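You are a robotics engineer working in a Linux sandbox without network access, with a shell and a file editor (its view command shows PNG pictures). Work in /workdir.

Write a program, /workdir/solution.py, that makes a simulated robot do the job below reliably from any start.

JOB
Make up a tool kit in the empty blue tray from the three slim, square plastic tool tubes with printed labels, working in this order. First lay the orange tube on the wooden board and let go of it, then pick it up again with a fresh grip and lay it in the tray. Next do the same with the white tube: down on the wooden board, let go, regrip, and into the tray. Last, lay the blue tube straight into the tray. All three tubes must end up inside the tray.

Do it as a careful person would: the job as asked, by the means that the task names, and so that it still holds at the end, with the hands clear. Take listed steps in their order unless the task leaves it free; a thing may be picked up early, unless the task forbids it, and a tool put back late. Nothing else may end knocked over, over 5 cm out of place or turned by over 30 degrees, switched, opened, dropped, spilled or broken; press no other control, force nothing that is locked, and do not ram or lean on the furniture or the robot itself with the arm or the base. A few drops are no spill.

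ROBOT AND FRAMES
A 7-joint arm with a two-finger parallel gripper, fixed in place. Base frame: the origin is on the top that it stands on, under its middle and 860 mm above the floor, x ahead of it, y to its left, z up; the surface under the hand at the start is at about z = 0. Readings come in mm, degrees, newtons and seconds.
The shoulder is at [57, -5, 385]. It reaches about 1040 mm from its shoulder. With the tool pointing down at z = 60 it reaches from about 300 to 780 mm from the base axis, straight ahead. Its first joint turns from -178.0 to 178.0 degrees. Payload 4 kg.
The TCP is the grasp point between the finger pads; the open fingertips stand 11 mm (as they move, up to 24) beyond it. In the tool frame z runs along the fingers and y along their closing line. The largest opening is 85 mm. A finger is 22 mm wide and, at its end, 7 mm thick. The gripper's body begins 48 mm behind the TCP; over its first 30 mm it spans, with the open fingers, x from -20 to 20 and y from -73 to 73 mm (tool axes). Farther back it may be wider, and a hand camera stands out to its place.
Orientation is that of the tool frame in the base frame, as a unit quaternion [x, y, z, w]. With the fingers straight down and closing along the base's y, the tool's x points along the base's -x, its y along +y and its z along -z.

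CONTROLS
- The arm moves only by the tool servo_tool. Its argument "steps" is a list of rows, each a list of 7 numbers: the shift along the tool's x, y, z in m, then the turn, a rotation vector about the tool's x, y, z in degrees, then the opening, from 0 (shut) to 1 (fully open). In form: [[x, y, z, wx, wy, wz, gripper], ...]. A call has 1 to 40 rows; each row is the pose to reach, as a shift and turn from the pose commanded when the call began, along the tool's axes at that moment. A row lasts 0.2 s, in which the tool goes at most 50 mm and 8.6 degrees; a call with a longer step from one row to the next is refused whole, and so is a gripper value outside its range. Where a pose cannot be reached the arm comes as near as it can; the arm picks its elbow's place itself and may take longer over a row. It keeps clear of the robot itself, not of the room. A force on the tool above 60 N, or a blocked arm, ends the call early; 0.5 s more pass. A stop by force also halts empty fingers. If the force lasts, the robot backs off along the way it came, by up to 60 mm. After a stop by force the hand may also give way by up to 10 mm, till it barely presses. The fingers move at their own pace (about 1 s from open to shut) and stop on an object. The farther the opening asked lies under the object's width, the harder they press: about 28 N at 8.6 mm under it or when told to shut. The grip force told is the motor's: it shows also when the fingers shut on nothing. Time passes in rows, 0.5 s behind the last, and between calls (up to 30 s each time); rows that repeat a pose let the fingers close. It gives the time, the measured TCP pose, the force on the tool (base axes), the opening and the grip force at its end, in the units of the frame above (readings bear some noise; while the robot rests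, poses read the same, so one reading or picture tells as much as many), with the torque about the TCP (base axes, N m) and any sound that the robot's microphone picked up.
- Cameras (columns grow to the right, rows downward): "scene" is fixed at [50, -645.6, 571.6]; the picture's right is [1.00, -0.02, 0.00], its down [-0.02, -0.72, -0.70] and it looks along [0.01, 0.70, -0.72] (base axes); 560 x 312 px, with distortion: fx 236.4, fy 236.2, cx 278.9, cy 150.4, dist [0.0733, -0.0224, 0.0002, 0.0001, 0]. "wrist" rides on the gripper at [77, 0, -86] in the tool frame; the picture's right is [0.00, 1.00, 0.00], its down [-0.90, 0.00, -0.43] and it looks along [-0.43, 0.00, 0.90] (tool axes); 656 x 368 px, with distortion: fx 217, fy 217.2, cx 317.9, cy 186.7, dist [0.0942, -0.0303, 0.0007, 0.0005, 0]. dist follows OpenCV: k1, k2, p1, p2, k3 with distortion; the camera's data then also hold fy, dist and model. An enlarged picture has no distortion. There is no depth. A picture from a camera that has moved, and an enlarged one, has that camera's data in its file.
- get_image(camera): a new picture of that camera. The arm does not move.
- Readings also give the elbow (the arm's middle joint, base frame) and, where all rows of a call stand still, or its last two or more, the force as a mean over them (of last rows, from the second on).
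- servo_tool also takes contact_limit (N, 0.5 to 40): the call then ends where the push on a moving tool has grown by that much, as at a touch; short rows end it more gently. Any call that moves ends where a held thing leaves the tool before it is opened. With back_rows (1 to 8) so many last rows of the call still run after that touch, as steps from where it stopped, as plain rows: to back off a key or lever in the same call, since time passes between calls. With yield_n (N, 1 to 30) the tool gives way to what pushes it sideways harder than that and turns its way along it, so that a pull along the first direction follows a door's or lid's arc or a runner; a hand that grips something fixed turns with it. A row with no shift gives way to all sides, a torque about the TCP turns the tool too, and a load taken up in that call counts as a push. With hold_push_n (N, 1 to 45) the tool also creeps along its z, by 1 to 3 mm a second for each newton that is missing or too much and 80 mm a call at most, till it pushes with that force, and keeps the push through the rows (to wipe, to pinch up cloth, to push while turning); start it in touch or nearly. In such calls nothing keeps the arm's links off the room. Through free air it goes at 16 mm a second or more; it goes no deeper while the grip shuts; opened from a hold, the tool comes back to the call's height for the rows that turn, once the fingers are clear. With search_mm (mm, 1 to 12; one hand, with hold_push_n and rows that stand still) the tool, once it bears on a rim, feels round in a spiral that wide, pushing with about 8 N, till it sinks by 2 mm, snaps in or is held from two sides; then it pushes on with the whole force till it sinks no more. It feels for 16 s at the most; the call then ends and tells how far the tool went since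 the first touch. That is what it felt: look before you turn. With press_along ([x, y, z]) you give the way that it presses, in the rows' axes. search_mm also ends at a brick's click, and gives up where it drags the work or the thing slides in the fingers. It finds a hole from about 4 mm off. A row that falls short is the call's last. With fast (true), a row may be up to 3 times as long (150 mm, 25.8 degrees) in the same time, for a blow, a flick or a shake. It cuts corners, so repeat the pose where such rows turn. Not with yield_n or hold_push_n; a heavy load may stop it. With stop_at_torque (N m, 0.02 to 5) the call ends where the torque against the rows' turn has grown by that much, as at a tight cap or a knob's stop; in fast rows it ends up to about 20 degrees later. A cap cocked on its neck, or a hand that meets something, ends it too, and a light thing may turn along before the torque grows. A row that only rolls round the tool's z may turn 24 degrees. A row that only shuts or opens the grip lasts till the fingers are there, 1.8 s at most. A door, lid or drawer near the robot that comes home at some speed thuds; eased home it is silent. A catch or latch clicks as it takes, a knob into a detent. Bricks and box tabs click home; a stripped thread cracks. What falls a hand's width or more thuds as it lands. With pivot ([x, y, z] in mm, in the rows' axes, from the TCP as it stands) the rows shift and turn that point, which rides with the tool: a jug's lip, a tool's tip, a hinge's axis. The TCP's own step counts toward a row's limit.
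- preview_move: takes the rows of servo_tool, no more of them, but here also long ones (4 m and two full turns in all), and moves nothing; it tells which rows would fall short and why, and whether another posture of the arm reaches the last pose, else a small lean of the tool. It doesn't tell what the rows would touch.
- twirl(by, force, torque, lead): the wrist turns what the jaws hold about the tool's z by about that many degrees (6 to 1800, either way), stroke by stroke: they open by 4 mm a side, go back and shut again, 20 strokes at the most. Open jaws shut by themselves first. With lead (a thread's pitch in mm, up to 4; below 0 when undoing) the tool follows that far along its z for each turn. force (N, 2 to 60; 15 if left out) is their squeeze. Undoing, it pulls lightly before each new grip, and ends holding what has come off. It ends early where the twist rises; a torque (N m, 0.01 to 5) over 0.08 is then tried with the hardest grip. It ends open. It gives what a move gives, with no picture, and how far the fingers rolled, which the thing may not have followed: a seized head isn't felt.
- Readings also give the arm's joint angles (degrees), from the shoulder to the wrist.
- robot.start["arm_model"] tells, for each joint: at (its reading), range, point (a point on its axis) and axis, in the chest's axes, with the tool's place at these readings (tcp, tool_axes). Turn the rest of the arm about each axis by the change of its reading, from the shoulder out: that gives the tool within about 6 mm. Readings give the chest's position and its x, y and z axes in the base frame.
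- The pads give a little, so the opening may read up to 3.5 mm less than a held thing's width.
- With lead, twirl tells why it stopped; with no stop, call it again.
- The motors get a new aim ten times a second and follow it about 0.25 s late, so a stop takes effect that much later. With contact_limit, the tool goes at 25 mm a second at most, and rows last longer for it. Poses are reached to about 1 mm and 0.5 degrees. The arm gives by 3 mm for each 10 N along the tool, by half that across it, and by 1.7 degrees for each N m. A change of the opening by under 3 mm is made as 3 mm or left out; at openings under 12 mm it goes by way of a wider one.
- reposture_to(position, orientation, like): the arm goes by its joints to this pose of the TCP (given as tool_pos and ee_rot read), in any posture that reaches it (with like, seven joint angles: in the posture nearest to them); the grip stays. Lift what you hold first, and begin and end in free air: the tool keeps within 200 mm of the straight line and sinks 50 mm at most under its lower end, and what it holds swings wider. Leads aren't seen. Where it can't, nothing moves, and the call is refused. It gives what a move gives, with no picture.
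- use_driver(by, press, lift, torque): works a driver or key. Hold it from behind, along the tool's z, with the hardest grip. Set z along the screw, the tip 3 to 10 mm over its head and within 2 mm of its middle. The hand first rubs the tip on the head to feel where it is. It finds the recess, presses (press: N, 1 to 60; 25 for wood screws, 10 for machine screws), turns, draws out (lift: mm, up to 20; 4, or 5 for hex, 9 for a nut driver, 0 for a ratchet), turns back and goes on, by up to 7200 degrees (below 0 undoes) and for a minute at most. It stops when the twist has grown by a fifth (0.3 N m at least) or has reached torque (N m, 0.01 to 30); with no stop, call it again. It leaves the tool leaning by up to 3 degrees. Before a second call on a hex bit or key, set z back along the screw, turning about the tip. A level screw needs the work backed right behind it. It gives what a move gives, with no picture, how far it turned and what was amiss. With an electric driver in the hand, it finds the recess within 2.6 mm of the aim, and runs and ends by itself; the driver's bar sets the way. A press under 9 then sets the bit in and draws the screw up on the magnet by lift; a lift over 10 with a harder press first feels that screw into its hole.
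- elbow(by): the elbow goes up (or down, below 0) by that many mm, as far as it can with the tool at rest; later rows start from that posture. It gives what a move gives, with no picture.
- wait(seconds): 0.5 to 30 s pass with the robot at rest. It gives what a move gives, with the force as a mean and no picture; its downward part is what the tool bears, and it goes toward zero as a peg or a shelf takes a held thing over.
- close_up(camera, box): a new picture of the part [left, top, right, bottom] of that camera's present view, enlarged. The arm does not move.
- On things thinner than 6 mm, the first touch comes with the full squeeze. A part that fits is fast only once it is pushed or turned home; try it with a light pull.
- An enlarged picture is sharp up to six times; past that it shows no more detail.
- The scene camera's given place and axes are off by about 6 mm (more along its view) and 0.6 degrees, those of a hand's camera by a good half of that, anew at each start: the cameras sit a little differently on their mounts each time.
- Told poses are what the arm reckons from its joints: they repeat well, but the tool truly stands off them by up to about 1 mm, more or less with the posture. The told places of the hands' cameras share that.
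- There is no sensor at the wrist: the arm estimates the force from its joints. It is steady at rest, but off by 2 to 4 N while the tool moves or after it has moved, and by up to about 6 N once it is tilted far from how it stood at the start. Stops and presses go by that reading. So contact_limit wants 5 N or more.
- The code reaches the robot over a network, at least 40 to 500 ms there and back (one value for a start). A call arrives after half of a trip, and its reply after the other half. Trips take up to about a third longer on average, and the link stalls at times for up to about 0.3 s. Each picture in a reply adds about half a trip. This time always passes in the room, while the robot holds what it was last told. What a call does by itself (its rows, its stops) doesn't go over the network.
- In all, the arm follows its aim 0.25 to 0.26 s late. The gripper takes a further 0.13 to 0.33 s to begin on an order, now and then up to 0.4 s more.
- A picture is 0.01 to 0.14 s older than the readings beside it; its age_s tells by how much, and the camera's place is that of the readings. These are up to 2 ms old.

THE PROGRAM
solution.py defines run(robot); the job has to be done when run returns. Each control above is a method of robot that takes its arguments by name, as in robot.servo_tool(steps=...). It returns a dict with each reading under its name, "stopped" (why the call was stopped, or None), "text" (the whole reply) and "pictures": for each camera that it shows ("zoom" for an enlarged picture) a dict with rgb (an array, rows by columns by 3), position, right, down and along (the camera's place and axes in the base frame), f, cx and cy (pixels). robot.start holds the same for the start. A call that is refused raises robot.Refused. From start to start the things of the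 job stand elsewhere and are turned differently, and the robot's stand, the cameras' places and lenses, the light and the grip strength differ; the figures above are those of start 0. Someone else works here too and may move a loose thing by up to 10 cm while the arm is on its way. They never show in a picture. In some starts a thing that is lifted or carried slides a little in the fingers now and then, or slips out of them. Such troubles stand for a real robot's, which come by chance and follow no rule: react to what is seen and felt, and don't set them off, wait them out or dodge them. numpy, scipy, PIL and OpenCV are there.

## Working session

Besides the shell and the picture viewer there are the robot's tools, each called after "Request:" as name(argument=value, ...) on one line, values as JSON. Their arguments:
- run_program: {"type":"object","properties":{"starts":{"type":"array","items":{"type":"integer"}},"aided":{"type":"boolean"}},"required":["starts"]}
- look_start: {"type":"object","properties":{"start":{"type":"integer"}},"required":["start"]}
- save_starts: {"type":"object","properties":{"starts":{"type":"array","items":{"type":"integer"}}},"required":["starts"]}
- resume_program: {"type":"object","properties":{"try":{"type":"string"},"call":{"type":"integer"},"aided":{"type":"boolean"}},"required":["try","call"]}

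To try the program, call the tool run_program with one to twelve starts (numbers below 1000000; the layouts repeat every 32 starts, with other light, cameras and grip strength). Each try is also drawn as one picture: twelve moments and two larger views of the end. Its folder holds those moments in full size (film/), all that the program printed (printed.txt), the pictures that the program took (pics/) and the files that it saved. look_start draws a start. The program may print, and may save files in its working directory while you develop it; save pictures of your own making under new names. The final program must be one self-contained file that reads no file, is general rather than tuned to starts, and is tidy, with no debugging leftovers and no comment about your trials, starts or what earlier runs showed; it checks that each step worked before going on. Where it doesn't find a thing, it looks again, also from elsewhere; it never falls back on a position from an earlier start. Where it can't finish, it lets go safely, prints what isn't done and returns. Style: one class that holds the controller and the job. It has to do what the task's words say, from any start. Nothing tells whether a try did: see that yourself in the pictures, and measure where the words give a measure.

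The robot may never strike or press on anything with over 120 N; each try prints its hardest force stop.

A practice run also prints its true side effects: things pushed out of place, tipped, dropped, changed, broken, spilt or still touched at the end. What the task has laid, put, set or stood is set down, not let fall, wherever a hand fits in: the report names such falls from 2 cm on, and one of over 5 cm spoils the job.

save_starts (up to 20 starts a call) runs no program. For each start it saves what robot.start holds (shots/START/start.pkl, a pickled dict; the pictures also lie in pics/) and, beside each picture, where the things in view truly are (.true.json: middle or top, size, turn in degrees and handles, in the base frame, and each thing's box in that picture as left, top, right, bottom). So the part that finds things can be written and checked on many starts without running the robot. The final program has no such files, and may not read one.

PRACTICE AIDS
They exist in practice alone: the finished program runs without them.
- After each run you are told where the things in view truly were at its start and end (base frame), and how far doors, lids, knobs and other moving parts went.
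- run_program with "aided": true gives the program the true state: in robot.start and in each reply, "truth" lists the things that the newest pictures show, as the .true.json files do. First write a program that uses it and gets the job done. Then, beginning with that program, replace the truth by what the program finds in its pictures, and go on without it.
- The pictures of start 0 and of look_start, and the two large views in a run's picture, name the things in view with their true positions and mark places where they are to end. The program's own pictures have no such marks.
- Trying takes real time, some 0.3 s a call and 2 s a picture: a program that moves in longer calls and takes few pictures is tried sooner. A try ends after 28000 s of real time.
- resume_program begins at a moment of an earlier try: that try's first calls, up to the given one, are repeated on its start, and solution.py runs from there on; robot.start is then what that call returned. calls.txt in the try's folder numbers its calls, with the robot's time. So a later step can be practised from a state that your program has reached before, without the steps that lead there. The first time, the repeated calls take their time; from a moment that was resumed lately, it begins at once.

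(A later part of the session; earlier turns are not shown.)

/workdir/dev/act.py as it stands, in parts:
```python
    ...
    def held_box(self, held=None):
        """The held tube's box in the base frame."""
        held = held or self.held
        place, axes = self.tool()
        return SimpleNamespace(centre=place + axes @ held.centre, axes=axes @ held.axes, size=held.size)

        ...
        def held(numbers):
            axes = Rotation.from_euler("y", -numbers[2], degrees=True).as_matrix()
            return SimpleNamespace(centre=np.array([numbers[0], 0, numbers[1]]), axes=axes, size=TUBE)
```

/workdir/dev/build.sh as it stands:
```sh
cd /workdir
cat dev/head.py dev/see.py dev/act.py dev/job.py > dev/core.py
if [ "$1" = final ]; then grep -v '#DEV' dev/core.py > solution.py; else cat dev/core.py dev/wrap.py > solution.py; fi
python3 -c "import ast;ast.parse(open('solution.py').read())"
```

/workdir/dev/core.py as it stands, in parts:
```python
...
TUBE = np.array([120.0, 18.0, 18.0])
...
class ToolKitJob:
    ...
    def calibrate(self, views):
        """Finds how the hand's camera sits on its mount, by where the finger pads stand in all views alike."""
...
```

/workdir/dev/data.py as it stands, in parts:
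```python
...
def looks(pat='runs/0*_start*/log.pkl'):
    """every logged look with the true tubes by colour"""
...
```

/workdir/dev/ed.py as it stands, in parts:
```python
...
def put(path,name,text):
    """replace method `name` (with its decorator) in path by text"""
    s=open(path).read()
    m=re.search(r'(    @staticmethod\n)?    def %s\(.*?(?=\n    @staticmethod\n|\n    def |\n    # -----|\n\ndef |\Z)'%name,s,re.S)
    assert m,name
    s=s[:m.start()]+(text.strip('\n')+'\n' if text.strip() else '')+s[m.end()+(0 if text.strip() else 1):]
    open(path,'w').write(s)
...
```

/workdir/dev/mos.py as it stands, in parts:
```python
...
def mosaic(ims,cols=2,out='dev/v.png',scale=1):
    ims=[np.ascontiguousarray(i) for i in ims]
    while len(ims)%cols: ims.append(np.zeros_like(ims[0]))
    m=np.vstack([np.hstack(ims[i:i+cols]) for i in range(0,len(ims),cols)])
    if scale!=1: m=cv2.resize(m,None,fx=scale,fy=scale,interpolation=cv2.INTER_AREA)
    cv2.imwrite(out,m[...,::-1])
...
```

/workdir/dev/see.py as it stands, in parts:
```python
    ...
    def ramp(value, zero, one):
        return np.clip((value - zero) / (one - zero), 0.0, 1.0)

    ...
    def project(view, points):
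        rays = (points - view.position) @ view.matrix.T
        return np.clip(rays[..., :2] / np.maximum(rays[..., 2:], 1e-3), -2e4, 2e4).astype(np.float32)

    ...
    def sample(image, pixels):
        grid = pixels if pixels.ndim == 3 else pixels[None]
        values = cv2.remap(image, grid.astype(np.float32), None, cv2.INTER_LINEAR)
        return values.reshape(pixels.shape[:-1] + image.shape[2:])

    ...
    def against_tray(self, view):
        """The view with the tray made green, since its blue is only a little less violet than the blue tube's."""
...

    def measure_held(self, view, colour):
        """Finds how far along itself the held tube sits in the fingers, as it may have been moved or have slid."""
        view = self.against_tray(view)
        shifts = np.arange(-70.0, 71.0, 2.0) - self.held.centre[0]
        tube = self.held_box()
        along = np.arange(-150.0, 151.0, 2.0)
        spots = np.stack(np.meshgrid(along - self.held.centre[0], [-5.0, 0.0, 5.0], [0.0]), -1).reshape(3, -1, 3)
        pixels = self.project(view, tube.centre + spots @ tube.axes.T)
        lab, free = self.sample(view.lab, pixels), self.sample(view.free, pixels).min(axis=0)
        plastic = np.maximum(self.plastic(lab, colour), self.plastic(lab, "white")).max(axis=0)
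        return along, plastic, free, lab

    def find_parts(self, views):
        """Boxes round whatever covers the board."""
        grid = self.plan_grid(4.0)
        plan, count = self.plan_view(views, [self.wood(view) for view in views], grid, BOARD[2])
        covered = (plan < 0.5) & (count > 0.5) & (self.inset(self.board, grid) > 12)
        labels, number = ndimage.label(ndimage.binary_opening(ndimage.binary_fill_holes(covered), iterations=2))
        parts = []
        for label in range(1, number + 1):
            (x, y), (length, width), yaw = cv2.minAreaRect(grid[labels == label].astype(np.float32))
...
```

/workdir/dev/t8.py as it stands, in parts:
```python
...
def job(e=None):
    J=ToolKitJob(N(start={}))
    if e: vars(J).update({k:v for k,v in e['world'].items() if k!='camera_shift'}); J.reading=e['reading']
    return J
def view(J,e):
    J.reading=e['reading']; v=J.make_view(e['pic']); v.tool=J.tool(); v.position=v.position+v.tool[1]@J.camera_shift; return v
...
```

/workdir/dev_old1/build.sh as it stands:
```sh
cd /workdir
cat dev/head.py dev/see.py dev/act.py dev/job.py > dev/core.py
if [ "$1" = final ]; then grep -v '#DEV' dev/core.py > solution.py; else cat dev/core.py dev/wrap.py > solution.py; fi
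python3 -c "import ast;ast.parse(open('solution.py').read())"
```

```bash
cd /workdir && cat dev/job.py && cat dev/wrap.py && cat dev/ed.py dev/data.py
```

```text
    # ------------------------------------------------------------------ choosing grasps and places

    def turning_cost(self, poses):
        """Speaks for little turning, and against the ends of the wrist's range."""
        return (np.abs(poses[:, 3] - self.pose()[3]) / 2500 + np.maximum(np.abs(poses[:, 3]) - 115, 0) / 200
                + 10 * (np.abs(poses[:, 3]) > MAX_TURN))

    def choose_grasp(self, tube, failed):
        """The pose and the opening with the most room: square on the tube's middle where that is possible."""
        options = itertools.product((0, 180), (0, -12, 12, -24, 24, -34, 34), (0, -6, 6, -12, 12))
        flips, shifts, rolls = np.array(list(options), float).T
        yaws = self.heading(tube.axes[:, 0]) + flips
        leans = rolls[:, None] * self.direction(yaws + 90)
        targets = tube.centre + shifts[:, None] * tube.axes[:, 0]
        best = None
        for opening in (48, 38, 31):
            depth = self.fingertip(TUBE[1]) + 3 - TUBE[2] / 2
            offsets = np.tile([0, 0, depth], (len(targets), 1))
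            poses = self.poses_for(targets, yaws, leans, offsets)
            lean = np.linalg.norm(poses[:, 4:], axis=1)
            offsets[:, 2] += 18 * np.sin(np.radians(lean))
            poses = self.poses_for(targets, yaws, leans, offsets)
            room = self.room(poses, opening, ignoring=tube)
            merit = room - np.abs(shifts) / 170 - lean / 45 - (48 - opening) / 70 - self.turning_cost(poses)
            for place in failed:
                merit -= 0.25 * (np.linalg.norm(poses[:, :2] - place[:2], axis=1) < 8)
            i = merit.argmax()
            if best is None or merit[i] > best.merit:
                best = SimpleNamespace(pose=poses[i], opening=opening, merit=merit[i], room=room[i])
        return best

    def placings(self, slab, top, spots, opening):
        """For each spot (along, across, angle) on the slab, the best pose to lay the held tube there."""
        ways = np.array(list(itertools.product((0, 180), (0, -7, 7))), float)
        flips, rolls = np.tile(ways, (len(spots), 1)).T
        each = np.repeat(spots, len(ways), axis=0)
        yaws = self.heading(slab.axes[:, 0]) + each[:, 2] + flips
        pitch = np.clip(np.degrees(np.arcsin(self.held.axes[2, 0])), -25, 25)
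        leans = pitch * self.direction(yaws) + rolls[:, None] * self.direction(yaws + 90)
        places = slab.centre[:2] + each[:, :2] @ slab.axes[:2, :2].T
        targets = np.column_stack([places, np.full(len(each), top + TUBE[2] / 2)])
        poses = self.poses_for(targets, yaws, leans, np.tile(self.held.centre, (len(each), 1)))
        lowest = (self.corners(self.held) @ self.frames(poses)[:, 2].T).min(axis=0) + poses[:, 2]
        poses[:, 2] += top - lowest
        merit = (self.room(poses, opening) - np.abs(rolls) / 50 - (top - lowest) / 60 - self.turning_cost(poses))
        best = merit.reshape(len(spots), -1).argmax(axis=1) + np.arange(len(spots)) * len(ways)
        return poses[best], merit[best], places[best], yaws[best]

    def choose_board_place(self):
        """A bare place near the board's middle, with room for the open fingers."""
        spots = np.array(list(itertools.product(range(-90, 91, 15), range(-60, 61, 15), range(0, 180, 15))), float)
        poses, merit, _, _ = self.placings(self.board, BOARD[2], spots, 50)
        ends = np.abs(spots[:, :2]) + TUBE[0] / 2 * np.abs(self.direction(spots[:, 2]))
        merit -= np.hypot(spots[:, 0], spots[:, 1]) / 600 + ((BOARD[:2] / 2 - ends).min(axis=1) < 45)
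        merit -= np.linalg.norm(poses[:, :2] - self.pose()[:2], axis=1) / 3000
        self.merit = merit.max() #DEV
        return poses[merit.argmax()]

    def choose_tray_place(self):
        """A place on the tray's floor that leaves the most room for this tube and for those still to come."""
        spots = np.array(list(itertools.product(range(-54, 55, 9), range(-42, 43, 6), (0, -15, 15, -30, 30, -45, 45))),
                         float)
        ends = np.abs(spots[:, :2]) + TUBE[0] / 2 * np.abs(self.direction(spots[:, 2]))
        spots = spots[(TRAY[:2] / 2 - ends).min(axis=1) > 12]
        poses, merit, places, yaws = self.placings(self.tray, TRAY_FLOOR, spots, RELEASE_OPENING)
        merit -= np.abs(spots[:, 2]) / 400
        keep = np.argsort(-merit)[:600]
        poses, merit, places, yaws = poses[keep], merit[keep].astype(np.float32), places[keep], yaws[keep]
        to_come = 2 - sum(self.inset(self.tray, tube.centre) > 0 for tube in self.tubes.values())
        worth = merit
        if to_come > 0:
            points, radii = self.discs_at(poses, RELEASE_OPENING)
            low = points[:, :, 2].min(axis=0) < TRAY[2]
            after = np.array([self.room_beside((self.box(*place, TRAY_FLOOR, yaw, TUBE), 0, 10, 5),
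                                               points[:, low], radii[low]) for place, yaw in zip(places, yaws)])
            after = np.minimum(after, merit).astype(np.float32)
            if to_come == 1:
                worth = np.minimum(merit, after.max(axis=1))
            else:
                worth = np.minimum(merit, [np.minimum(np.minimum(row, after).max(axis=1), row).max() for row in after])
        near = np.linalg.norm(poses[:, :2] - self.pose()[:2], axis=1) < 15
        best = np.argmax(worth + 0.2 * merit + 0.1 * near)
        self.merit = (merit[best], worth[best], spots[keep][best]) #DEV
        return poses[best]

    # ------------------------------------------------------------------ the job

    def close_to(self, pose):
        """Whether the hand stands over this pose, so that a view from here serves for it."""
        change = np.abs(pose - self.pose())
        return np.hypot(*change[:2]) < 25 and change[3] < 20

    def pick(self, colour, failed):
        """Takes a tube and lifts it. Tells whether it is in the hand."""
        tube = self.tubes.get(colour) or self.search_tube(colour, self.pose())
        grasp = self.choose_grasp(tube, failed)
        for _ in range(6):
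            self.opening = grasp.opening
            self.travel(self.at_height(grasp.pose, max(grasp.pose[2] + HOVER_HEIGHT, CARRY_HEIGHT)))
            seen = self.find_tube([self.look()], colour)
            tube = self.tubes[colour] = seen or self.search_tube(colour, tube.centre)
            grasp = self.choose_grasp(tube, failed)
            if seen is not None and self.close_to(grasp.pose):
                break
        else:
            return False
        self.opening = grasp.opening
        hover = self.at_height(grasp.pose, self.pose()[2])
        self.move(hover)
        if not self.move(grasp.pose, step=10, contact_limit=8):
            touch = self.pose()
            if touch[2] > grasp.pose[2] + 7 and not failed:
                failed.append(touch)
                self.move(hover)
                return False
            self.move(self.at_height(touch, touch[2] + 2.5))
        self.set_opening(GRIP_OPENING)
        if not TUBE[1] - 6 < self.reading["opening"] < TUBE[1] + 9:
            failed.append(self.pose())
            self.set_opening(grasp.opening)
            self.move(hover)
            return False
        place, axes = self.tool()
        centre = (self.tubes.pop(colour).centre - place) @ axes * [1, 0, 1]
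        self.held = SimpleNamespace(centre=centre, axes=np.eye(3), size=TUBE)
        self.move(self.at_height(self.pose(), self.pose()[2] + 15), step=8)
        if self.holding():
            self.move(hover, step=20)
        return self.holding()

    def lay(self, colour, goal):
        """Carries the held tube to the board or the tray and sets it down. Tells whether it got there."""
        choose = self.choose_board_place if goal == "board" else self.choose_tray_place
        pose = choose()
        for _ in range(4):
            if not self.travel(self.at_height(pose, CARRY_HEIGHT)):
                return False
            view = self.look()
            self.measure_held(view)
            view = self.past_held_tube(view)
            if goal == "tray":
                tray = self.refit_slab(view, self.tray, self.tray_blue)
                if tray is None:
                    self.search_tray()
                else:
                    self.set_tray(tray)
            if not self.holding():
                return False
            pose = choose()
            if self.close_to(pose):
                break
        hover = self.at_height(pose, CARRY_HEIGHT)
        self.move(hover)
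        self.move(self.at_height(pose, pose[2] - 4), step=8, contact_limit=6)
        if not self.holding():
            self.move(hover)
            return False
        lying = self.held_box()
        self.set_opening(RELEASE_OPENING if goal == "tray" else 48)
        self.held = None
        self.move(hover, step=20)
        self.tubes[colour] = self.box(*lying.centre[:2], float(self.surface(lying.centre)),
                                      self.heading(lying.axes[:, 0]), TUBE)
        return True

    def lies_on(self, colour, goal):
        """Looks whether the tube lies wholly on the board or in the tray."""
        tube = self.find_tube([self.look()], colour) or self.search_tube(colour, self.tubes[colour].centre)
        self.tubes[colour] = tube
        return self.inset(self.board if goal == "board" else self.tray, self.corners(tube)).min() > 0

    def transfer(self, colour, goal):
        failed = []
        for _ in range(8):
            if self.pick(colour, failed) and self.lay(colour, goal) and self.lies_on(colour, goal):
                return
            if self.held is not None:
                dropped, self.held = self.held_box(), None
                self.tubes[colour] = self.find_tube([self.look()], colour) or self.search_tube(colour, dropped.centre)
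        raise RuntimeError(f"the {colour} tube could not be laid on the {goal}")

    def run(self):
        self.survey()
        for colour, goal in STEPS:
            self.transfer(colour, goal)
        self.move(self.at_height(self.pose(), 200))


def run(robot):
    ToolKitJob(robot).run()


import pickle as _pk, traceback as _tb, time as _time
np.set_printoptions(suppress=True,linewidth=200)
_run = run
FALLBACK=True
EXTRA=True
def run(robot):
    LOG=[]; T={'t':robot.start.get('truth')}; F=open('log.txt','w'); NOTE=[]
    def out(s,note=False):
        F.write(s+'\n'); F.flush()
        if note: NOTE.append(s[:110])
    def fmt(v):
        if isinstance(v,SimpleNamespace):
            if hasattr(v,'axes'): return '<%s y%.0f p%.0f%s>'%(np.round(v.centre,1),ToolKitJob.heading(v.axes[:,0]),np.degrees(np.arcsin(v.axes[2,0])),' s%.2f'%v.score if hasattr(v,'score') else '')
            if hasattr(v,'pose'): return '%s w%d room%.2f'%(np.round(v.pose),v.opening,v.room)
            return 'view'
        if isinstance(v,np.ndarray): return str(np.round(v))
        if isinstance(v,(list,tuple)): return '['+','.join(fmt(x) for x in v)+']'
        if isinstance(v,float): return '%.2f'%v
        return '' if callable(v) else str(v)
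    def near(b,names):
        c=[t for t in T['t'] or [] if t['name'] in names and ('centre' in t or 'tray' in t['name'])]
        if not c or b is None: return ''
        t=min(c,key=lambda t:np.linalg.norm(np.array(t.get('centre',t.get('top')))[:2]-b.centre[:2])); p=np.array(t.get('centre',t.get('top')))
        return ' ERR %s %.1f tilt %s'%(np.round(b.centre-p,1),(ToolKitJob.heading(b.axes[:,0])-t['yaw']-(90 if 'tray' in t['name'] else 0)+90)%180-90,t.get('tilt'))
    def true_tube(self,view,colour):
        for t in T['t'] or []:
            if t['name']!='tool tube': continue
            b=self.box(*t['centre'][:2],t['centre'][2]-9,t['yaw'],TUBE)
            px=self.project(view,b.centre+np.linspace(-55,55,23)[:,None]*b.axes[:,0]+[0,0,7])
            if self.sample(view.free,px).mean()<0.8: continue
            c=self.sample(view.rgb,px); d=np.sort((c[:,0]-c[:,2])/(c.max(1)+1e-3))
            k='orange' if d[-6]>0.3 else 'blue' if d[5]<-0.28 else 'white'
            if k==colour: return b
    def inhand(self):
        c=[np.array(t['centre']) for t in self.reading.get('truth') or [] if t['name']=='tool tube']
        if not c: return ''
        p,a=self.tool(); ts=[t for t in self.reading['truth'] if t['name']=='tool tube']; t=min(ts,key=lambda t:np.linalg.norm(t['centre']-p))
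        return ' inhand %s tilt %s'%(np.round((t['centre']-p)@a,1),t.get('tilt'))
    def hook(name,before=False):
        f=getattr(ToolKitJob,name,None)
        if f is None: return
        def g(self,*a,**k):
            if before: out('%6.1f >> %s %s'%(self.reading['time'],name,fmt(a)),name!='transfer')
            r=f(self,*a,**k); x=''; note=False
            if name=='look':
                T['t']=self.shot.get('truth')
                LOG.append(dict(pic=self.shot['pictures']['wrist'],truth=T['t'],reading={k:v for k,v in self.reading.items() if k not in('pictures','truth')},world=_pk.loads(_pk.dumps({k:v for k,v in vars(self).items() if k not in('robot','reading','shot')})),by=[s.name for s in _tb.extract_stack()[:-1] if s.name!='g'][-2:]))
                return r
            if name=='move':
                if r and self.held is None: return r
                x=' now %s F%s open %.1f g%.0f %s'%(np.round(self.pose(),1),self.reading['ft_force'],self.reading['opening'],self.reading['grip_force'],(self.reading['stopped'] or '')[:70])+(inhand(self) if self.held is not None else '')+(' SOUND %s'%self.reading['sound'] if self.reading.get('sound') else '')
                if not r and 'contact_limit' not in k: x+=' j%s TEXT %s'%(np.round(self.reading['joint angles']),self.reading['text'].replace('\n',' | ')[:600]); note=True
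            if name=='set_opening': x=' open %.1f z %.1f F%s %s'%(self.reading['opening'],self.reading['tool_pos'][2],self.reading['ft_force'],self.reading['stopped'] or '')
            if name=='find_tube':
                x=near(r,['tool tube'])+' #%d'%(len(LOG)-1)
                if FALLBACK and len(a[0])==1:
                    b=true_tube(self,a[0][0],a[1])
                    if b is not None and (r is None or np.linalg.norm((r.centre-b.centre)[:2])>12): x+=' MISS '+fmt(b); r=b; note=True
            if name=='measure_held': x=fmt(self.held)+(near(self.held_box(),['tool tube']) if self.held is not None else '')+' #%d'%(len(LOG)-1)
            if name in('refit_slab','find_slab'): x=near(r,['blue parts tray'] if r is not None and r.size[0]<300 else ['wooden board'])
            if name.endswith('_place'): x=' merit '+fmt(self.merit if not isinstance(self.merit,tuple) else [float(self.merit[0]),float(self.merit[1]),self.merit[2]])
            if name in('pick','lay','lies_on') and not r: note=True
            out('%6.1f %s %s -> %s%s'%(self.reading['time'],name,fmt([v for v in a if isinstance(v,(str,np.ndarray,float,int))]),fmt(r),x),note)
            if name=='transfer' and EXTRA and T['t'] and (a[0],a[1]) in(('orange','board'),('white','board'),('blue','tray')):
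                c=self.tubes[a[0]].centre; self.overview(self.azimuth(c),np.clip(self.radius(c)-60,330,560))
            return r
        setattr(ToolKitJob,name,g)
    for n in('look','move','set_opening','find_tube','find_slab','refit_slab','find_bottles','find_upstand','find_parts','choose_grasp','choose_board_place','choose_tray_place','pick','lay','lies_on','measure_held'): hook(n)
    for n in('transfer','search_tube','search_tray','search_board'): hook(n,True)
    try: _run(robot)
    except Exception as e: out(_tb.format_exc()); NOTE.append('EXC '+repr(e))
    finally: _pk.dump(LOG,open('log.pkl','wb')); print('\n'.join(NOTE[:4]+['..%d'%len(NOTE)]+NOTE[4:][-1:]))
import re
def put(path,name,text):
    """replace method `name` (with its decorator) in path by text"""
    s=open(path).read()
    m=re.search(r'(    @staticmethod\n)?    def %s\(.*?(?=\n    @staticmethod\n|\n    def |\n    # -----|\n\ndef |\Z)'%name,s,re.S)
    assert m,name
    s=s[:m.start()]+(text.strip('\n')+'\n' if text.strip() else '')+s[m.end()+(0 if text.strip() else 1):]
    open(path,'w').write(s)
def sub(path,a,b):
    s=open(path).read(); assert s.count(a)==1,(s.count(a),a); open(path,'w').write(s.replace(a,b))
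import pickle,glob,json,re,numpy as np
def layout(s):
    s%=32; W={'tubes':[],'lids':[]}
    for c in('scene','wrist'):
        for t in json.load(open(f'shots/{s}/pics/000_{c}.true.json'))['things']:
            if t['name']=='tool tube':
                v=[*t['centre'],t['yaw']]
                if v not in W['tubes']: W['tubes'].append(v)
            if t['name']=='wooden board' and 'top' in t: W['board']=[*t['top'],t['yaw']+3]; W['rot']=t['yaw']
            if t['name']=='blue parts tray': W['tray']=[*t['top'],t['yaw']]
    W['tubes']=dict(zip(('orange','white','blue'),W['tubes']))
    a=np.radians(W['rot']);R=np.array([[np.cos(a),-np.sin(a)],[np.sin(a),np.cos(a)]])
    dx=-50 if s==2 else 0
    W['lids']=[R@np.array(p)+[dx,0] for p in((320,400),(230,380),(325,495),(230,475),(-30,450))]
    if s==3: W['lids']=[np.array(p) for p in((474,92),(396,142),(544,156),(463,209),(261,375))]
    W['R']=R
    W['wall']=(W['lids'][0]+R@[0,150],R@[0,1.])
    W['things']=[np.array(W['board'][:2])+R@p for p in([-100,30],[110,0])]
    return W
def surveys():
    for f in sorted(glob.glob('runs/006_start*/log.pkl')):
        s=int(re.search(r'start(\d+)',f).group(1)); yield s,pickle.load(open(f,'rb'))
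def shots():
    for s in range(32): yield s,pickle.load(open(f'shots/{s}/start.pkl','rb'))['pictures']

import itertools
def looks(pat='runs/0*_start*/log.pkl'):
    """every logged look with the true tubes by colour"""
    for f in sorted(glob.glob(pat)):
        s=int(re.search(r'start(\d+)',f).group(1)); L=pickle.load(open(f,'rb')); last={c:np.array(v[:3]) for c,v in layout(s)['tubes'].items()}
        for k,e in enumerate(L):
            if not e.get('truth') or 'world' not in e: continue
            ts=[t for t in e['truth'] if t['name']=='tool tube']; w=e['world']
            exp=dict(last)
            for c,b in w['tubes'].items():
                if np.linalg.norm(b.centre-last[c])>150 and any(np.linalg.norm(b.centre-t['centre'])<15 for t in ts): exp[c]=b.centre
            if w.get('held') is not None:
                for c in('orange','white','blue'):
                    if c not in w['tubes']: exp[c]=np.array(e['reading']['tool_pos']); break
            best=min(itertools.combinations(('orange','white','blue'),len(ts)),key=lambda cs:sum(np.linalg.norm(exp[c]-t['centre']) for c,t in zip(cs,ts)))
            e['tubes']=dict(zip(best,ts)); e['id']=f'{f[5:8]}_{s}:{k}'
            for c,t in e['tubes'].items(): last[c]=np.array(t['centre'])
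            e['last']=dict(last)
            yield e
```

```bash
cd /workdir && cat dev/t8.py dev/t9.py dev/t11.py dev/mos.py dev/crop.py; cat runs/009_start40/log.txt | cut -c1-220 | head -120
```

```text
import sys; sys.path.insert(0,'dev')
import data,core,numpy as np,itertools,pickle
from types import SimpleNamespace as N
from core import *
np.set_printoptions(suppress=True,precision=1)
def job(e=None):
    J=ToolKitJob(N(start={}))
    if e: vars(J).update({k:v for k,v in e['world'].items() if k!='camera_shift'}); J.reading=e['reading']
    return J
def view(J,e):
    J.reading=e['reading']; v=J.make_view(e['pic']); v.tool=J.tool(); v.position=v.position+v.tool[1]@J.camera_shift; return v
if __name__=='__main__':
  L=list(data.looks('runs/00[89]_start*/log.pkl'))
  for run,es in itertools.groupby(L,lambda e:e['id'].split(':')[0]):
    es=list(es); J=job(); V=[view(J,e) for e in es if e['by']==['survey','overview']]; J.calibrate(V); sh=J.camera_shift.copy()
    errs=[]
    for e in es:
        if e['by'][1]not in('pick','lies_on'): continue
        v=view(J,e)
        for c,t in e['tubes'].items():
            if np.linalg.norm(np.array(t['centre'])-v.tool[0])>140 or t['tilt']%90: continue
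            b=J.fit_box([v],[v.lab],lambda p:J.box(p[0],p[1],t['centre'][2]-9,p[2],TUBE),np.array([*t['centre'][:2],t['yaw']]),np.array([4,4,3.]),(7,3.5,2))
            if J.edge_contrast(v,v.lab,b,4).total>0.7: errs.append((b.centre-t['centre'])@v.tool[1])
    errs=np.array(errs); print(run,'shift',sh,'resid',np.median(errs,0)[:2],'sd',errs.std(0)[:2],len(errs))
import sys; sys.path.insert(0,'dev')
from t8 import *
import multiprocessing as mp,time
cv2.setNumThreads(1)
def one(f):
    es=list(data.looks(f)); J=job(); V=[view(J,e) for e in es if e['by']==['survey','overview']]; J.calibrate(V); sh=J.camera_shift; R=[]
    w=[e['world'] for e in es if e['world']['tray'] is not None]
    for e in es:
        if e['world']['held'] is not None or not w: continue
        if e['world']['tray'] is None: e['world']=dict(w[0])
        J=job(e); J.camera_shift=sh; v=view(J,e)
        for c in('orange','white','blue'):
            t=e['tubes'].get(c); J.tubes={k:b for k,b in e['world']['tubes'].items() if k!=c}
            t0=time.time(); J.find_tube([v],c); t0=time.time()-t0
            vis=False; p=e['last'][c]
            if t:
                b=J.box(*p[:2],p[2]-9,t['yaw'],TUBE); b.size=TUBE+[8,6,0]
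                px=J.project(v,b.centre+np.array([[x,y,.3] for x in np.linspace(-.5,.5,9) for y in(-.5,.5)])*b.size@b.axes.T)
                vis=J.sample(v.free,px).min()>0.9 and np.linalg.norm((p-v.position)[:2])<0.9*v.position[2]+20 and p[2]<45 and abs(p[2]-9-J.surface(p[:2]))<4
            tr=[(b.score,d) for b,d in J.dbg if np.linalg.norm(b.centre[:2]-p[:2])<10]; fa=[(b.score,d,b.centre) for b,d in J.dbg if np.linalg.norm(b.centre[:2]-p[:2])>=10]
            R.append(dict(id=e['id'],c=c,vis=vis,near=v.position[2]<330,true=max(tr,key=lambda x:x[0],default=(-1,None)),false=max(fa,key=lambda x:x[0],default=(0,None,None)),p=p,t=t0))
    return R
if __name__=='__main__':
    import glob
    fs=sorted(sum([glob.glob(f'runs/{a}_start*/log.pkl') for a in sys.argv[1:] or['00[89]']],[]))
    R=sum(mp.Pool(2).map(one,fs),[]); pickle.dump(R,open('dev/t9.pkl','wb'))
    np.set_printoptions(precision=2)
    print('time',np.mean([r['t'] for r in R]))
    for near in(True,False):
      for c in('orange','white','blue'):
        r=[x for x in R if x['c']==c and x['near']==near]; tr=np.array([x['true'][0] for x in r if x['vis']]); fa=np.array([x['false'][0] for x in r])
        print('near' if near else 'far',c,len(tr),'true',np.percentile(tr,[0,5,15,50]),'false',np.percentile(fa,[90,98,100]))
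    for x in sorted([x for x in R if x['vis'] and x['near']],key=lambda x:x['true'][0])[:10]+sorted([x for x in R if x['vis'] and not x['near'] and (x['c']!='orange' or x['p'][2]>10)],key=lambda x:x['true'][0])[:8]: print('T',x['id'],x['c'],'%.2f'%x['true'][0],np.array(x['true'][1]) if x['true'][1] else '',x['p'])
    for x in sorted([x for x in R if x['false'][0]>x['true'][0]],key=lambda x:-x['false'][0])[:14]: print('F',x['id'],x['c'],'%.2f'%x['false'][0],np.array(x['false'][1]),x['false'][2].round(),x['p'],'%.2f'%x['true'][0])
import sys; sys.path.insert(0,'dev')
from t8 import *
import glob,mos
ims=[]
for f in sorted(glob.glob('runs/00[89]_start*/log.pkl')):
    es=list(data.looks(f)); J=job(); V=[view(J,e) for e in es if e['by']==['survey','overview']]; J.calibrate(V); sh=J.camera_shift
    for e in es:
        t=e['tubes'].get('blue')
        if e['by'][1]=='lies_on' and t and t['centre'][2]==13:
            J=job(e); J.camera_shift=sh; v=J.against_tray(view(J,e)); p=np.array(t['centre'])
            b=J.fit_box([v],[v.lab],lambda q:J.box(q[0],q[1],4,q[2],TUBE),np.array([*p[:2]+3,t['yaw']]),np.array([4,4,3.]),(7,3.5,2))
            s=J.tube_score(v,'blue',b)
            g=lambda xs,y,z:np.median(J.sample(v.lab,J.project(v,b.centre+np.array([[x,y,z] for x in xs])@b.axes.T)),0)
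            xs=min(((-50,-42,-34,-26),(50,42,34,26)),key=lambda xs:g(xs,0,8)[2])
            print(e['id'],'%.2f'%s,np.round(getattr(J,'parts_dbg',0),2)*10)
            px=J.project(v,p[None]*1.)[0].astype(int); c=lambda im:im[max(px[1]-110,0):max(px[1]-110,0)+200,px[0]-60:px[0]+60]
            L,a,bb=np.moveaxis(c(v.lab),-1,0); gr=lambda x:np.dstack([np.clip(x,0,255)]*3)
            ims.append(np.hstack([c(v.rgb)*255,gr((a+40)*4),gr(c(J.lack)*2000+100)]).astype(np.uint8))
mos.mosaic(ims,4)
import sys,pickle,cv2,numpy as np
def mosaic(ims,cols=2,out='dev/v.png',scale=1):
    ims=[np.ascontiguousarray(i) for i in ims]
    while len(ims)%cols: ims.append(np.zeros_like(ims[0]))
    m=np.vstack([np.hstack(ims[i:i+cols]) for i in range(0,len(ims),cols)])
    if scale!=1: m=cv2.resize(m,None,fx=scale,fy=scale,interpolation=cv2.INTER_AREA)
    cv2.imwrite(out,m[...,::-1])
if __name__=='__main__':
    ims=[]
    for a in sys.argv[1:]:
        r,ks=a.split(':'); L=pickle.load(open(f'runs/{r}/log.pkl','rb'))
        for k in ks.split(','):
            im=L[int(k)]['pic']['rgb'].copy(); cv2.putText(im,f'{r[4:]} #{k}',(4,16),0,0.55,(255,0,255),2); ims.append(im)
    mosaic(ims,2 if len(ims)<=6 else 3,scale=1 if len(ims)<=6 else 0.8)
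import sys; sys.path.insert(0,'dev')
from t8 import *
import mos
def get(i):
    r,k=i.split(':'); a,s=r.split('_'); return [e for e in data.looks(f'runs/{a}_start{s}/log.pkl') if e['id']==i][0]
if __name__=='__main__':
    ims=[]
    for a in sys.argv[1:]:
        i,c=a.split('/'); e=get(i); J=job(e); v=view(J,e)
        p=e['last'][c] if c in e['last'] else np.array([*map(float,c.split(',')),13]); px=J.project(v,p[None]*1.)[0]; s=v.f/np.linalg.norm(p-v.position)*100
        im=cv2.warpAffine(v.rgb,np.array([[130/s,0,130-px[0]*130/s],[0,130/s,130-px[1]*130/s]]),(260,260)); im=(im*255).astype(np.uint8); cv2.putText(im,a[:22],(2,12),0,0.45,(255,0,255),1); ims.append(im)
    mos.mosaic(ims,6)
   2.0 find_slab [[420. 270.  30.]] -> <[337.5 247.2  15. ] y48 p0 s0.53> ERR [16.5  2.2  0. ] 0.1 tilt 0
  27.9 find_slab [[420. 270.  30.]] -> <[316.9 244.4  15. ] y48 p0 s0.73>
  27.9 find_parts [] -> [<[226.  190.   47.5] y45 p0>,<[398.  320.   47.5] y56 p0>]
  27.9 find_bottles [] -> [<[-55. 505. 146.] y0 p0>,<[-165.  495.  146.] y0 p0>,<[-110.  430.  146.] y0 p0>,<[-120.  575.  146.] y0 p0>]
  27.9 find_upstand [] -> <[-139.2  658.1   66. ] y45 p0 s221.16>
  27.9 find_slab [[260. 140.  35.]] -> <[123.4 724.1  17.5] y34 p0 s0.85> ERR [-3.6 -1.9 13.5] -0.1 tilt None
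  27.9 find_tube [orange] -> <[200.1 429.5   9. ] y45 p0 s0.91> ERR [-1.9 -1.5  0. ] -0.5 tilt 0 #5
  27.9 find_tube [white] -> <[413.   75.6   9. ] y53 p0 s0.76> ERR [-4.   1.6  0. ] -1.4 tilt 0 #5
  27.9 find_tube [blue] -> <[579.4 332.4   9. ] y134 p0 s0.89> ERR [-3.6  0.4  0. ] 0.3 tilt 0 #5
  27.9 >> transfer [orange,board]
  27.9 choose_grasp [] -> [200. 429.  27. -27.   0.   0.] w48 room1.00
  38.0 find_tube [orange] -> <[199.9 430.8   9. ] y45 p0 s0.97> ERR [-2.1 -0.2  0. ] -0.5 tilt 0 #6
  38.0 choose_grasp [] -> [200. 431.  27. -27.   0.   0.] w48 room1.00
  46.4 set_opening [6.00] -> None open 18.0 z 27.7 F[1.5, -0.6, 1.3] 
  47.7 move [[200. 431.  43. -27.   0.  -0.]] -> True now [200.6 431.3  42.6 -27.4   0.   -0.1] F[0.0, 1.3, -0.8] open 18.0 g33  inhand [ 0.8 -0.3 18.6] tilt 0
  50.0 move [[200. 431. 122. -27.   0.   0.]] -> True now [199.7 430.4 120.7 -27.4  -0.1   0.2] F[-0.3, 0.5, -0.1] open 18.0 g33  inhand [ 0.6 -0.1 18.7] tilt 0
  50.0 pick [orange] -> True
  50.0 choose_board_place [] -> [317. 244.  58. -55.   0.   0.] merit 0.92
  53.4 move [[317. 244. 120. -55.   0.   0.]] -> True now [317.8 243.2 120.2 -54.8   0.2   0.1] F[-0.4, -0.2, -0.5] open 18.0 g32  inhand [ 1.1  0.  18.2] tilt 0
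  53.4 measure_held [] -> None<[-0.6  0.  18.7] y0 p0> ERR [-1.7  0.3 -0.5] 0.5 tilt 0 #7
  53.4 choose_board_place [] -> [317. 244.  58. -55.   0.   0.] merit 1.00
  55.1 move [[317. 244. 120. -55.   0.   0.]] -> True now [316.9 244.5 120.  -55.1  -0.4  -0.1] F[0.8, 1.0, -0.1] open 18.0 g33  inhand [ 1.3  0.2 18. ] tilt 0
  58.8 move [[317. 244.  54. -55.   0.   0.]] -> False now [317.3 244.8  57.4 -54.9   0.1  -0. ] F[-0.2, 0.8, 0.2] open 18.0 g33 stopped in row 12: the force on the tool changed by as much as was ask inhand [ 1.6 -0.5 18
  60.7 set_opening [48] -> None open 48.4 z 57.4 F[0.0, 0.6, 0.8] 
  62.9 lay [orange,board] -> True
  62.9 find_tube [orange] -> <[316.6 246.   39. ] y169 p0 s0.79> ERR [-2.4  1.   0. ] 0.6 tilt 0 #8
  62.9 lies_on [orange,board] -> True
  62.9 transfer [orange,board] -> None
  72.2 >> transfer [orange,tray]
  72.2 choose_grasp [] -> [317. 246.  57. -55.   0.   0.] w48 room0.98
  78.6 find_tube [orange] -> <[316.9 246.8  39. ] y169 p0 s0.79> ERR [-2.1  1.8  0. ] 0.9 tilt 0 #10
  78.6 choose_grasp [] -> [317. 247.  57. -55.   0.   0.] w48 room1.00
  87.4 set_opening [6.00] -> None open 18.0 z 57.5 F[0.2, 0.8, 0.6] 
  88.7 move [[317. 247.  72. -55.   0.   0.]] -> True now [316.6 247.6  72.7 -54.9   0.    0.3] F[0.8, 1.0, -0.7] open 18.0 g33  inhand [ 2.5  0.2 18.7] tilt 0
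  90.8 move [[317. 247. 151. -55.   0.   0.]] -> True now [316.8 246.8 150.5 -55.1   0.3  -0.1] F[0.7, 1.6, 0.5] open 18.0 g33  inhand [ 2.2  0.3 18.5] tilt 0
  90.8 pick [orange] -> True
  90.8 choose_tray_place [] -> [ 73. 719.  32. -55.   0.   0.] merit [1.00,0.92,[-45.  24.   0.]]
  96.6 move [[ 73. 719. 120. -55.   0.   0.]] -> True now [ 71.5 718.9 121.3 -55.3  -0.3   0. ] F[1.2, -0.3, 0.8] open 18.0 g33  inhand [ 1.9 -0.  18.3] tilt 0
  96.6 measure_held [] -> None<[ 0.   0.  18.5] y0 p0> ERR [-2.6 -1.1 -0.2] -0.2 tilt 0 #11
  96.6 refit_slab [] -> <[126.1 727.1  17.5] y34 p0 s1.00> ERR [-0.9  1.1 13.5] -0.1 tilt None
  96.6 choose_tray_place [] -> [ 75. 722.  32. -55.   0.   1.] merit [0.99,0.91,[-45.  24.   0.]]
  98.5 move [[ 75. 722. 120. -55.   0.   1.]] -> True now [ 75.7 721.  120.  -54.4   0.    0.6] F[-0.9, 0.9, 0.4] open 18.0 g32  inhand [ 2.9 -0.2 18. ] tilt 0
 103.4 move [[ 75. 722.  28. -55.   0.   1.]] -> False now [ 75.3 722.6  31.3 -55.   -0.1   0.6] F[0.1, 0.0, 1.3] open 18.0 g33 stopped in row 15: the force on the tool changed by as much as was ask inhand [ 2.1 -0.1 18.
 105.1 set_opening [27.00] -> None open 27.2 z 31.4 F[0.4, -0.5, 0.5] 
 107.4 lay [orange,tray] -> True
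 107.4 find_tube [orange] -> <[ 74.8 723.4  13. ] y34 p0 s0.99> ERR [-2.2 -0.6  0. ] -0.3 tilt 0 #12
 107.4 lies_on [orange,tray] -> True
 107.4 transfer [orange,tray] -> None
 107.4 >> transfer [white,board]
 107.4 choose_grasp [] -> [413.  76.  27.  40.   0.   0.] w48 room0.90
 113.1 find_tube [white] -> <[414.5  71.9   9. ] y54 p0 s0.90> ERR [-2.5 -2.1  0. ] -0.0 tilt 0 #13
 113.1 choose_grasp [] -> [415.  72.  27.  43.   0.   0.] w48 room1.00
 121.5 set_opening [6.00] -> None open 18.0 z 27.2 F[0.3, -0.1, 2.7] 
 122.8 move [[414.  72.  42.  43.   0.  -0.]] -> True now [414.7  71.6  42.1  42.7   0.2  -0.2] F[0.1, 1.1, -0.3] open 18.0 g33  inhand [-62.5  -0.1  18.1] tilt 0
 125.3 move [[415.  72. 123.  43.   0.   0.]] -> True now [414.1  71.9 123.1  42.6   0.2  -0.2] F[0.6, 0.6, -0.6] open 18.0 g33  inhand [-62.4   0.5  18.1] tilt 0
 125.3 pick [white] -> True
 125.3 choose_board_place [] -> [317. 245.  57.  50.   0.   0.] merit 0.93
 128.5 move [[317. 245. 120.  50.   0.   0.]] -> True now [317.3 245.4 120.8  49.8  -0.3   0.2] F[-0.6, -0.1, 0.2] open 18.0 g33  inhand [-62.6   0.   18.6] tilt 1
 128.5 measure_held [] -> None<[-0.3  0.  18.2] y0 p0> ERR [-3.8 62.2  0.6] -0.5 tilt 1 #14
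 128.5 choose_board_place [] -> [317. 245.  57.  50.   0.   0.] merit 1.00
 130.1 move [[317. 245. 120.  50.   0.   0.]] -> True now [317.4 244.2 120.2  49.9  -0.    0.2] F[-0.3, -0.1, 1.4] open 18.0 g33  inhand [-63.4   0.8  18. ] tilt 0
 133.9 move [[317. 245.  53.  50.   0.   0.]] -> False now [316.8 243.9  57.2  49.8   0.    0. ] F[-0.7, 1.1, 0.4] open 18.0 g32 stopped in row 12: the force on the tool changed by as much as was ask inhand [-63.    0.5 
 135.8 set_opening [48] -> None open 48.0 z 57.2 F[-0.6, 1.2, -0.1] 
 137.9 lay [white,board] -> True
 137.9 find_tube [white] -> <[321. 181.  39.] y-86 p0> #15 MISS <[321. 181.  39.] y-86 p0>
 137.9 lies_on [white,board] -> True
 137.9 transfer [white,board] -> None
 145.8 >> transfer [white,tray]
 145.8 choose_grasp [] -> [325. 157.  59.  63.  -6.  -0.] w48 room0.99
 153.8 find_tube [white] -> <[319.4 179.5  39. ] y94 p0 s0.84> ERR [-1.6 -1.5  0. ] -0.2 tilt 0 #17
 153.8 choose_grasp [] -> [323. 156.  59.  63.  -6.  -0.] w48 room0.99
 162.3 set_opening [6.00] -> None open 18.0 z 58.8 F[0.7, 1.1, 0.7] 
 163.6 move [[322. 156.  74.  63.  -6.  -0.]] -> True now [323.  155.9  73.9  62.9  -6.   -0.3] F[0.2, -0.5, 0.1] open 18.0 g33  inhand [26.3 -0.4 19.1] tilt 6
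 165.9 move [[323. 156. 154.  63.  -6.  -0.]] -> True now [322.5 155.5 154.5  63.5  -5.9  -0.5] F[-0.5, 0.3, 0.0] open 18.0 g33  inhand [25.7  0.4 19.6] tilt 6
 165.9 pick [white] -> True
 165.9 choose_tray_place [] -> [174. 729.  36. 118.   1.   3.] merit [0.89,0.84,[ 18. -18. -15.]]
 172.0 move [[174. 729. 120. 118.   1.   3.]] -> True now [174.2 728.7 117.3 117.8   0.6   3.4] F[-0.6, 0.5, 1.0] open 18.0 g33  inhand [26.9 -0.1 18.5] tilt 4
 172.0 measure_held [] -> None<[23.9  0.  19.9] y0 p0> ERR [ 1.8  1.1 -1.2] -0.2 tilt 4 #18
 172.0 refit_slab [] -> <[129.1 725.5  17.5] y34 p0 s1.00> ERR [ 2.1 -0.5 13.5] 0.5 tilt None
 172.0 choose_tray_place [] -> [176. 728.  36. 119.   1.   3.] merit [0.91,0.82,[ 18. -18. -15.]]
 173.9 move [[176. 728. 120. 119.   1.   3.]] -> True now [177.2 727.8 121.4 118.5   0.6   3.5] F[-1.2, 0.2, -0.4] open 18.0 g33  inhand [26.9 -0.  18.6] tilt 4
 178.9 move [[176. 728.  32. 119.   1.   3.]] -> False now [176.4 727.1  33.3 118.4  -0.3   2.7] F[-1.0, 0.6, 1.9] open 18.0 g33 stopped in row 15: the force on the tool changed by as much as was ask inhand [25.9 -0.5 19
 180.6 set_opening [27.00] -> None open 26.8 z 33.4 F[-1.0, 0.5, 1.3] 
 182.9 lay [white,tray] -> True
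 182.9 find_tube [white] -> <[153.6 718.7  13. ] y19 p0 s0.97> ERR [ 1.6 -0.3  0. ] 0.2 tilt 0 #19
 182.9 lies_on [white,tray] -> True
 182.9 transfer [white,tray] -> None
 182.9 >> transfer [blue,tray]
 182.9 choose_grasp [] -> [596. 315.  27. 104.   0.   0.] w48 room0.95
 187.8 find_tube [blue] -> <[582.9 330.3   9. ] y134 p0 s0.97> ERR [-0.1 -1.7  0. ] 0.1 tilt 0 #20
 187.8 choose_grasp [] -> [600. 313.  27. 104.   0.   0.] w48 room1.00
 196.4 set_opening [6.00] -> None open 18.0 z 26.9 F[-0.4, 0.9, 2.8] 
 197.7 move [[599. 314.  42. 104.   0.   0.]] -> True now [599.7 313.8  42.3 103.8   0.1   0.2] F[-1.0, 1.3, -0.9] open 18.0 g32  inhand [24.7  0.5 18.3] tilt 0
 199.8 move [[600. 313. 120. 104.   0.   0.]] -> True now [599.4 312.8 119.6 103.8   0.1   0.2] F[-0.5, 0.6, 0.4] open 18.0 g33  inhand [25.2  0.  17.6] tilt 0
 199.8 pick [blue] -> True
 199.8 choose_tray_place [] -> [ 80. 662.  31. -69.   0.   0.] merit [0.77,0.77,[-54. -30. -15.]]
 205.9 move [[ 80. 662. 120. -69.   0.   0.]] -> True now [ 78.2 660.  119.5 -68.5  -0.2   0.2] F[0.2, 0.5, 0.9] open 18.0 g33  inhand [24.2  0.3 18.5] tilt 1
 205.9 measure_held [] -> None<[23.3 -0.  17.9] y0 p0> ERR [-0.9  0.  -0.5] -0.1 tilt 1 #21
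 205.9 refit_slab [] -> <[124.5 726.2  17.5] y34 p0 s1.00> ERR [-2.5  0.2 13.5] 0.1 tilt None
 205.9 choose_tray_place [] -> [ 75. 663.  31. -70.   0.   0.] merit [0.84,0.84,[-54. -30. -15.]]
 207.6 move [[ 75. 663. 120. -70.   0.   0.]] -> True now [ 74.6 663.5 120.8 -69.9  -0.1  -0.4] F[0.4, 0.7, 0.3] open 18.0 g33  inhand [23.7  0.1 17.7] tilt 0
 212.5 move [[ 75. 663.  27. -70.   0.   0.]] -> False now [ 75.1 665.5  31.  -69.8   0.3   0.2] F[0.1, 0.1, 0.7] open 18.0 g33 stopped in row 15: the force on the tool changed by as much as was ask inhand [24.   0.3 18.
 214.2 set_opening [27.00] -> None open 26.8 z 31.0 F[0.0, 0.0, 0.6] 
 216.5 lay [blue,tray] -> True
 216.5 find_tube [blue] -> <[ 98. 673.  13.] y-161 p0> #22 MISS <[ 98. 673.  13.] y-161 p0>
 216.5 lies_on [blue,tray] -> True
 216.5 transfer [blue,tray] -> None
```

View /workdir/start0/pics/000_scene.png

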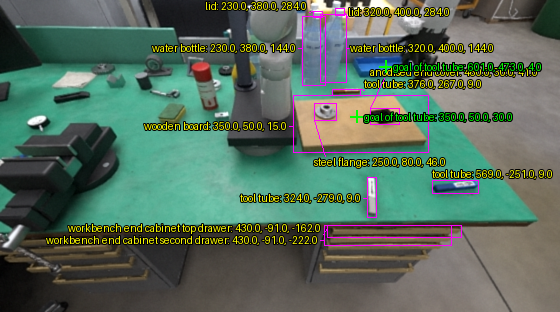

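```bash
cd /workdir && cat > dev/t12.py <<'E'
import sys; sys.path.insert(0,'dev')
from t8 import *
import glob,mos
def held_cases(pat='runs/00[89]_start*/log.pkl'):
  for f in sorted(glob.glob(pat)):
    es=list(data.looks(f)); J=job(); V=[view(J,e) for e in es if e['by']==['survey','overview']]; J.calibrate(V); sh=J.camera_shift
    for e in es:
        if e['world']['held'] is None: continue
        J=job(e); J.camera_shift=sh; v=view(J,e); p,a=v.tool
        c=[c for c in('orange','white','blue') if c not in e['world']['tubes']][0]
        if c not in e['tubes']: continue
        t=e['tubes'][c]; loc=(np.array(t['centre'])-p)@a
        if abs(loc[1])>8 or loc[2]>45: continue
        yield e,J,v,c,loc,t
if __name__=='__main__':
    C=[(e['id'],J,v,c,loc,t) for e,J,v,c,loc,t in held_cases()]
    for i,J,v,c,loc,t in C: J.robot=None
    pickle.dump(C,open('dev/t12.pkl','wb'))
    rows=[]
    for i,J,v,c,loc,t in C:
        p,a=v.tool
        g=np.stack(np.meshgrid(np.arange(-130,131,1.),np.arange(-20,21,1.)),-1)
        pts=p+np.dstack([g,np.full(g.shape[:2],loc[2]-9)])@a.T
        px=J.project(v,pts); im=(J.sample(v.rgb,px)*255).astype(np.uint8); fr=J.sample(v.free,px)
        im[-4:]=(fr[20]*255)[None,:,None]
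        for x in(-60,60): im[:8,int(np.clip(130+loc[0]+x,0,260))]=(255,0,255)
        cv2.putText(im,i[4:],(0,12),0,0.35,(255,255,0),1); rows.append(im)
    print(len(rows)); mos.mosaic(rows,5)
E
sh dev/build.sh; python3 dev/t12.py
```

```text
75
```

View /workdir/dev/v.png

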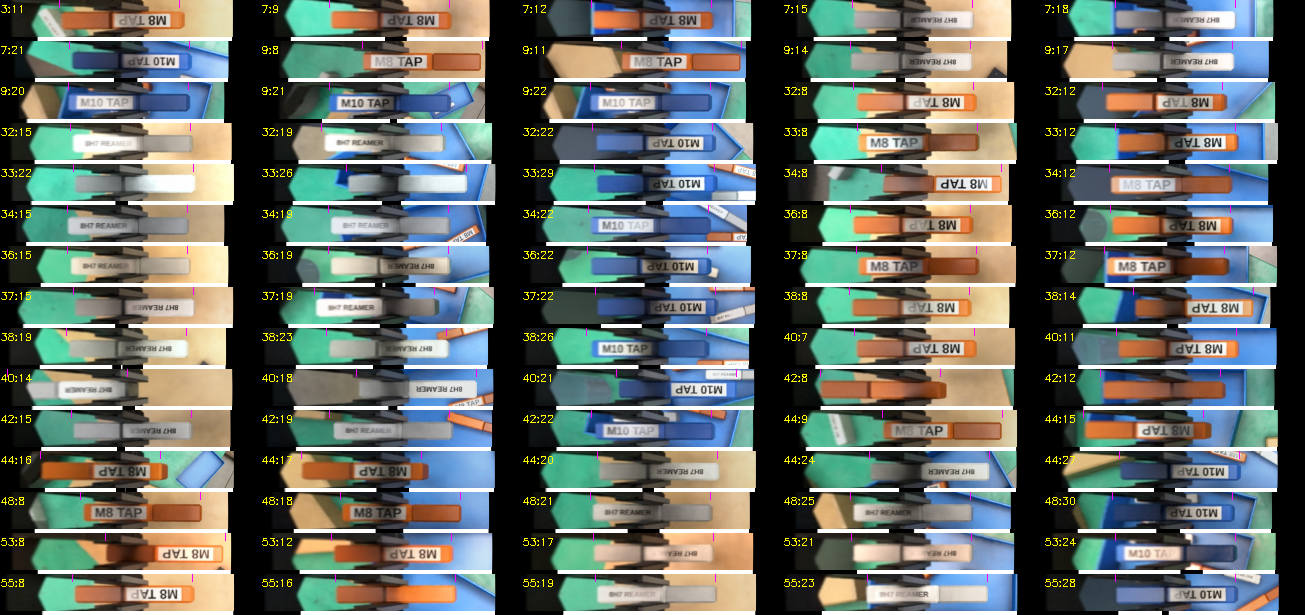

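```bash
cd /workdir && cat > /tmp/e.py <<'E'
import sys; sys.path.insert(0,'dev')
from ed import *
s=open('dev/act.py').read(); s=s[:s.index('    def measure_held')].rstrip()+'\n\n'; open('dev/act.py','w').write(s)
put('dev/see.py','measure_held','''
    def measure_held(self, view, colour):
        """Finds how far off its middle the tube is held, since it may have been moved or have slid."""
        view = self.against_tray(view)
        tube = self.held_box()
        along = np.arange(-140.0, 141.0, 2.0)
        spots = np.stack([*np.meshgrid(along, [-15, -5, 0, 5, 15]), np.full((5, len(along)), -TUBE[2] / 2)], -1)
        pixels = self.project(view, tube.centre + (spots - [self.held.centre[0], 0, 0]) @ tube.axes.T)
        lab, free = self.sample(view.lab, pixels), self.sample(view.free, pixels)[1:4].max(axis=0)
        middle = lab[1:4].mean(axis=0)
        plastic = np.maximum(self.plastic(lab[1:4], colour), self.ramp(np.hypot(*middle.T[1:] - [[1], [4]]), 22, 14))
        ridge = np.tanh(np.linalg.norm(lab[[0, 4]] - middle, axis=2).min(axis=0) / 15)
        present = (plastic.max(axis=0) * ridge - 0.4) * free * (np.abs(along) > 24)
        step = np.tanh(np.linalg.norm(np.roll(middle, 2, 0) - np.roll(middle, -2, 0), axis=1) / 30)
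        half = int(TUBE[0] / 4)
        scores = np.convolve(present, np.ones(2 * half), "same") + 4 * (np.roll(step, half) + np.roll(step, -half))
        scores -= 2 * self.ramp(np.abs(along - self.held.centre[0]), 0, 10)
        self.dbg = scores #DEV
        self.held.centre[0] = along[np.where(np.abs(along) < TUBE[0] / 2 + 12, scores, -np.inf).argmax()]
''')
E
python3 /tmp/e.py; sh dev/build.sh; cat > dev/t13.py <<'E'
import sys; sys.path.insert(0,'dev')
from t8 import *
C=pickle.load(open('dev/t12.pkl','rb')); rng=np.random.default_rng(0)
for mode in('prior','wrong'):
  E=[]
  for i,J,v,c,loc,t in C:
    if mode=='wrong': J.held.centre[0]=loc[0]+rng.choice([-1,1])*rng.uniform(20,60)
    p=J.held.centre[0]; J.measure_held(v,c); e=J.held.centre[0]-loc[0]; E.append(e)
    al=np.arange(-140,141,2.); s=J.dbg; m=s[abs(al-loc[0])<6].max()-s[(abs(al-loc[0])>14)&(abs(al)<72)].max()
    if abs(e)>5 or m<2: print(mode,i,c,'prior %.0f true %.0f got %.0f margin %.1f tilt %s'%(p,loc[0],J.held.centre[0],m,t['tilt']))
  print(np.percentile(E,[0,10,50,90,100]))
E
python3 dev/t13.py
```

```text
prior 008_9:21 blue prior 0 true -2 got 0 margin 0.4 tilt 12
prior 009_38:26 blue prior -1 true -5 got 0 margin 5.1 tilt 2
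prior 009_40:14 white prior -0 true -63 got -54 margin -0.6 tilt 1
prior 009_42:19 white prior -0 true -2 got 4 margin 6.8 tilt 1
prior 009_53:8 orange prior 34 true 35 got 20 margin -0.2 tilt 0
[-15.   -0.7   2.1   4.    8.6]
wrong 008_9:21 blue prior -43 true -2 got -28 margin -1.5 tilt 12
wrong 009_32:8 orange prior -20 true 1 got 6 margin 11.3 tilt 0
wrong 009_40:14 white prior -97 true -63 got -54 margin -0.6 tilt 1
wrong 009_40:21 blue prior -33 true 24 got 16 margin 2.0 tilt 1
wrong 009_42:19 white prior -62 true -2 got 4 margin 5.7 tilt 1
wrong 009_53:8 orange prior -21 true 35 got 20 margin -1.7 tilt 0
[-26.2  -0.6   2.3   4.2   8.6]
```

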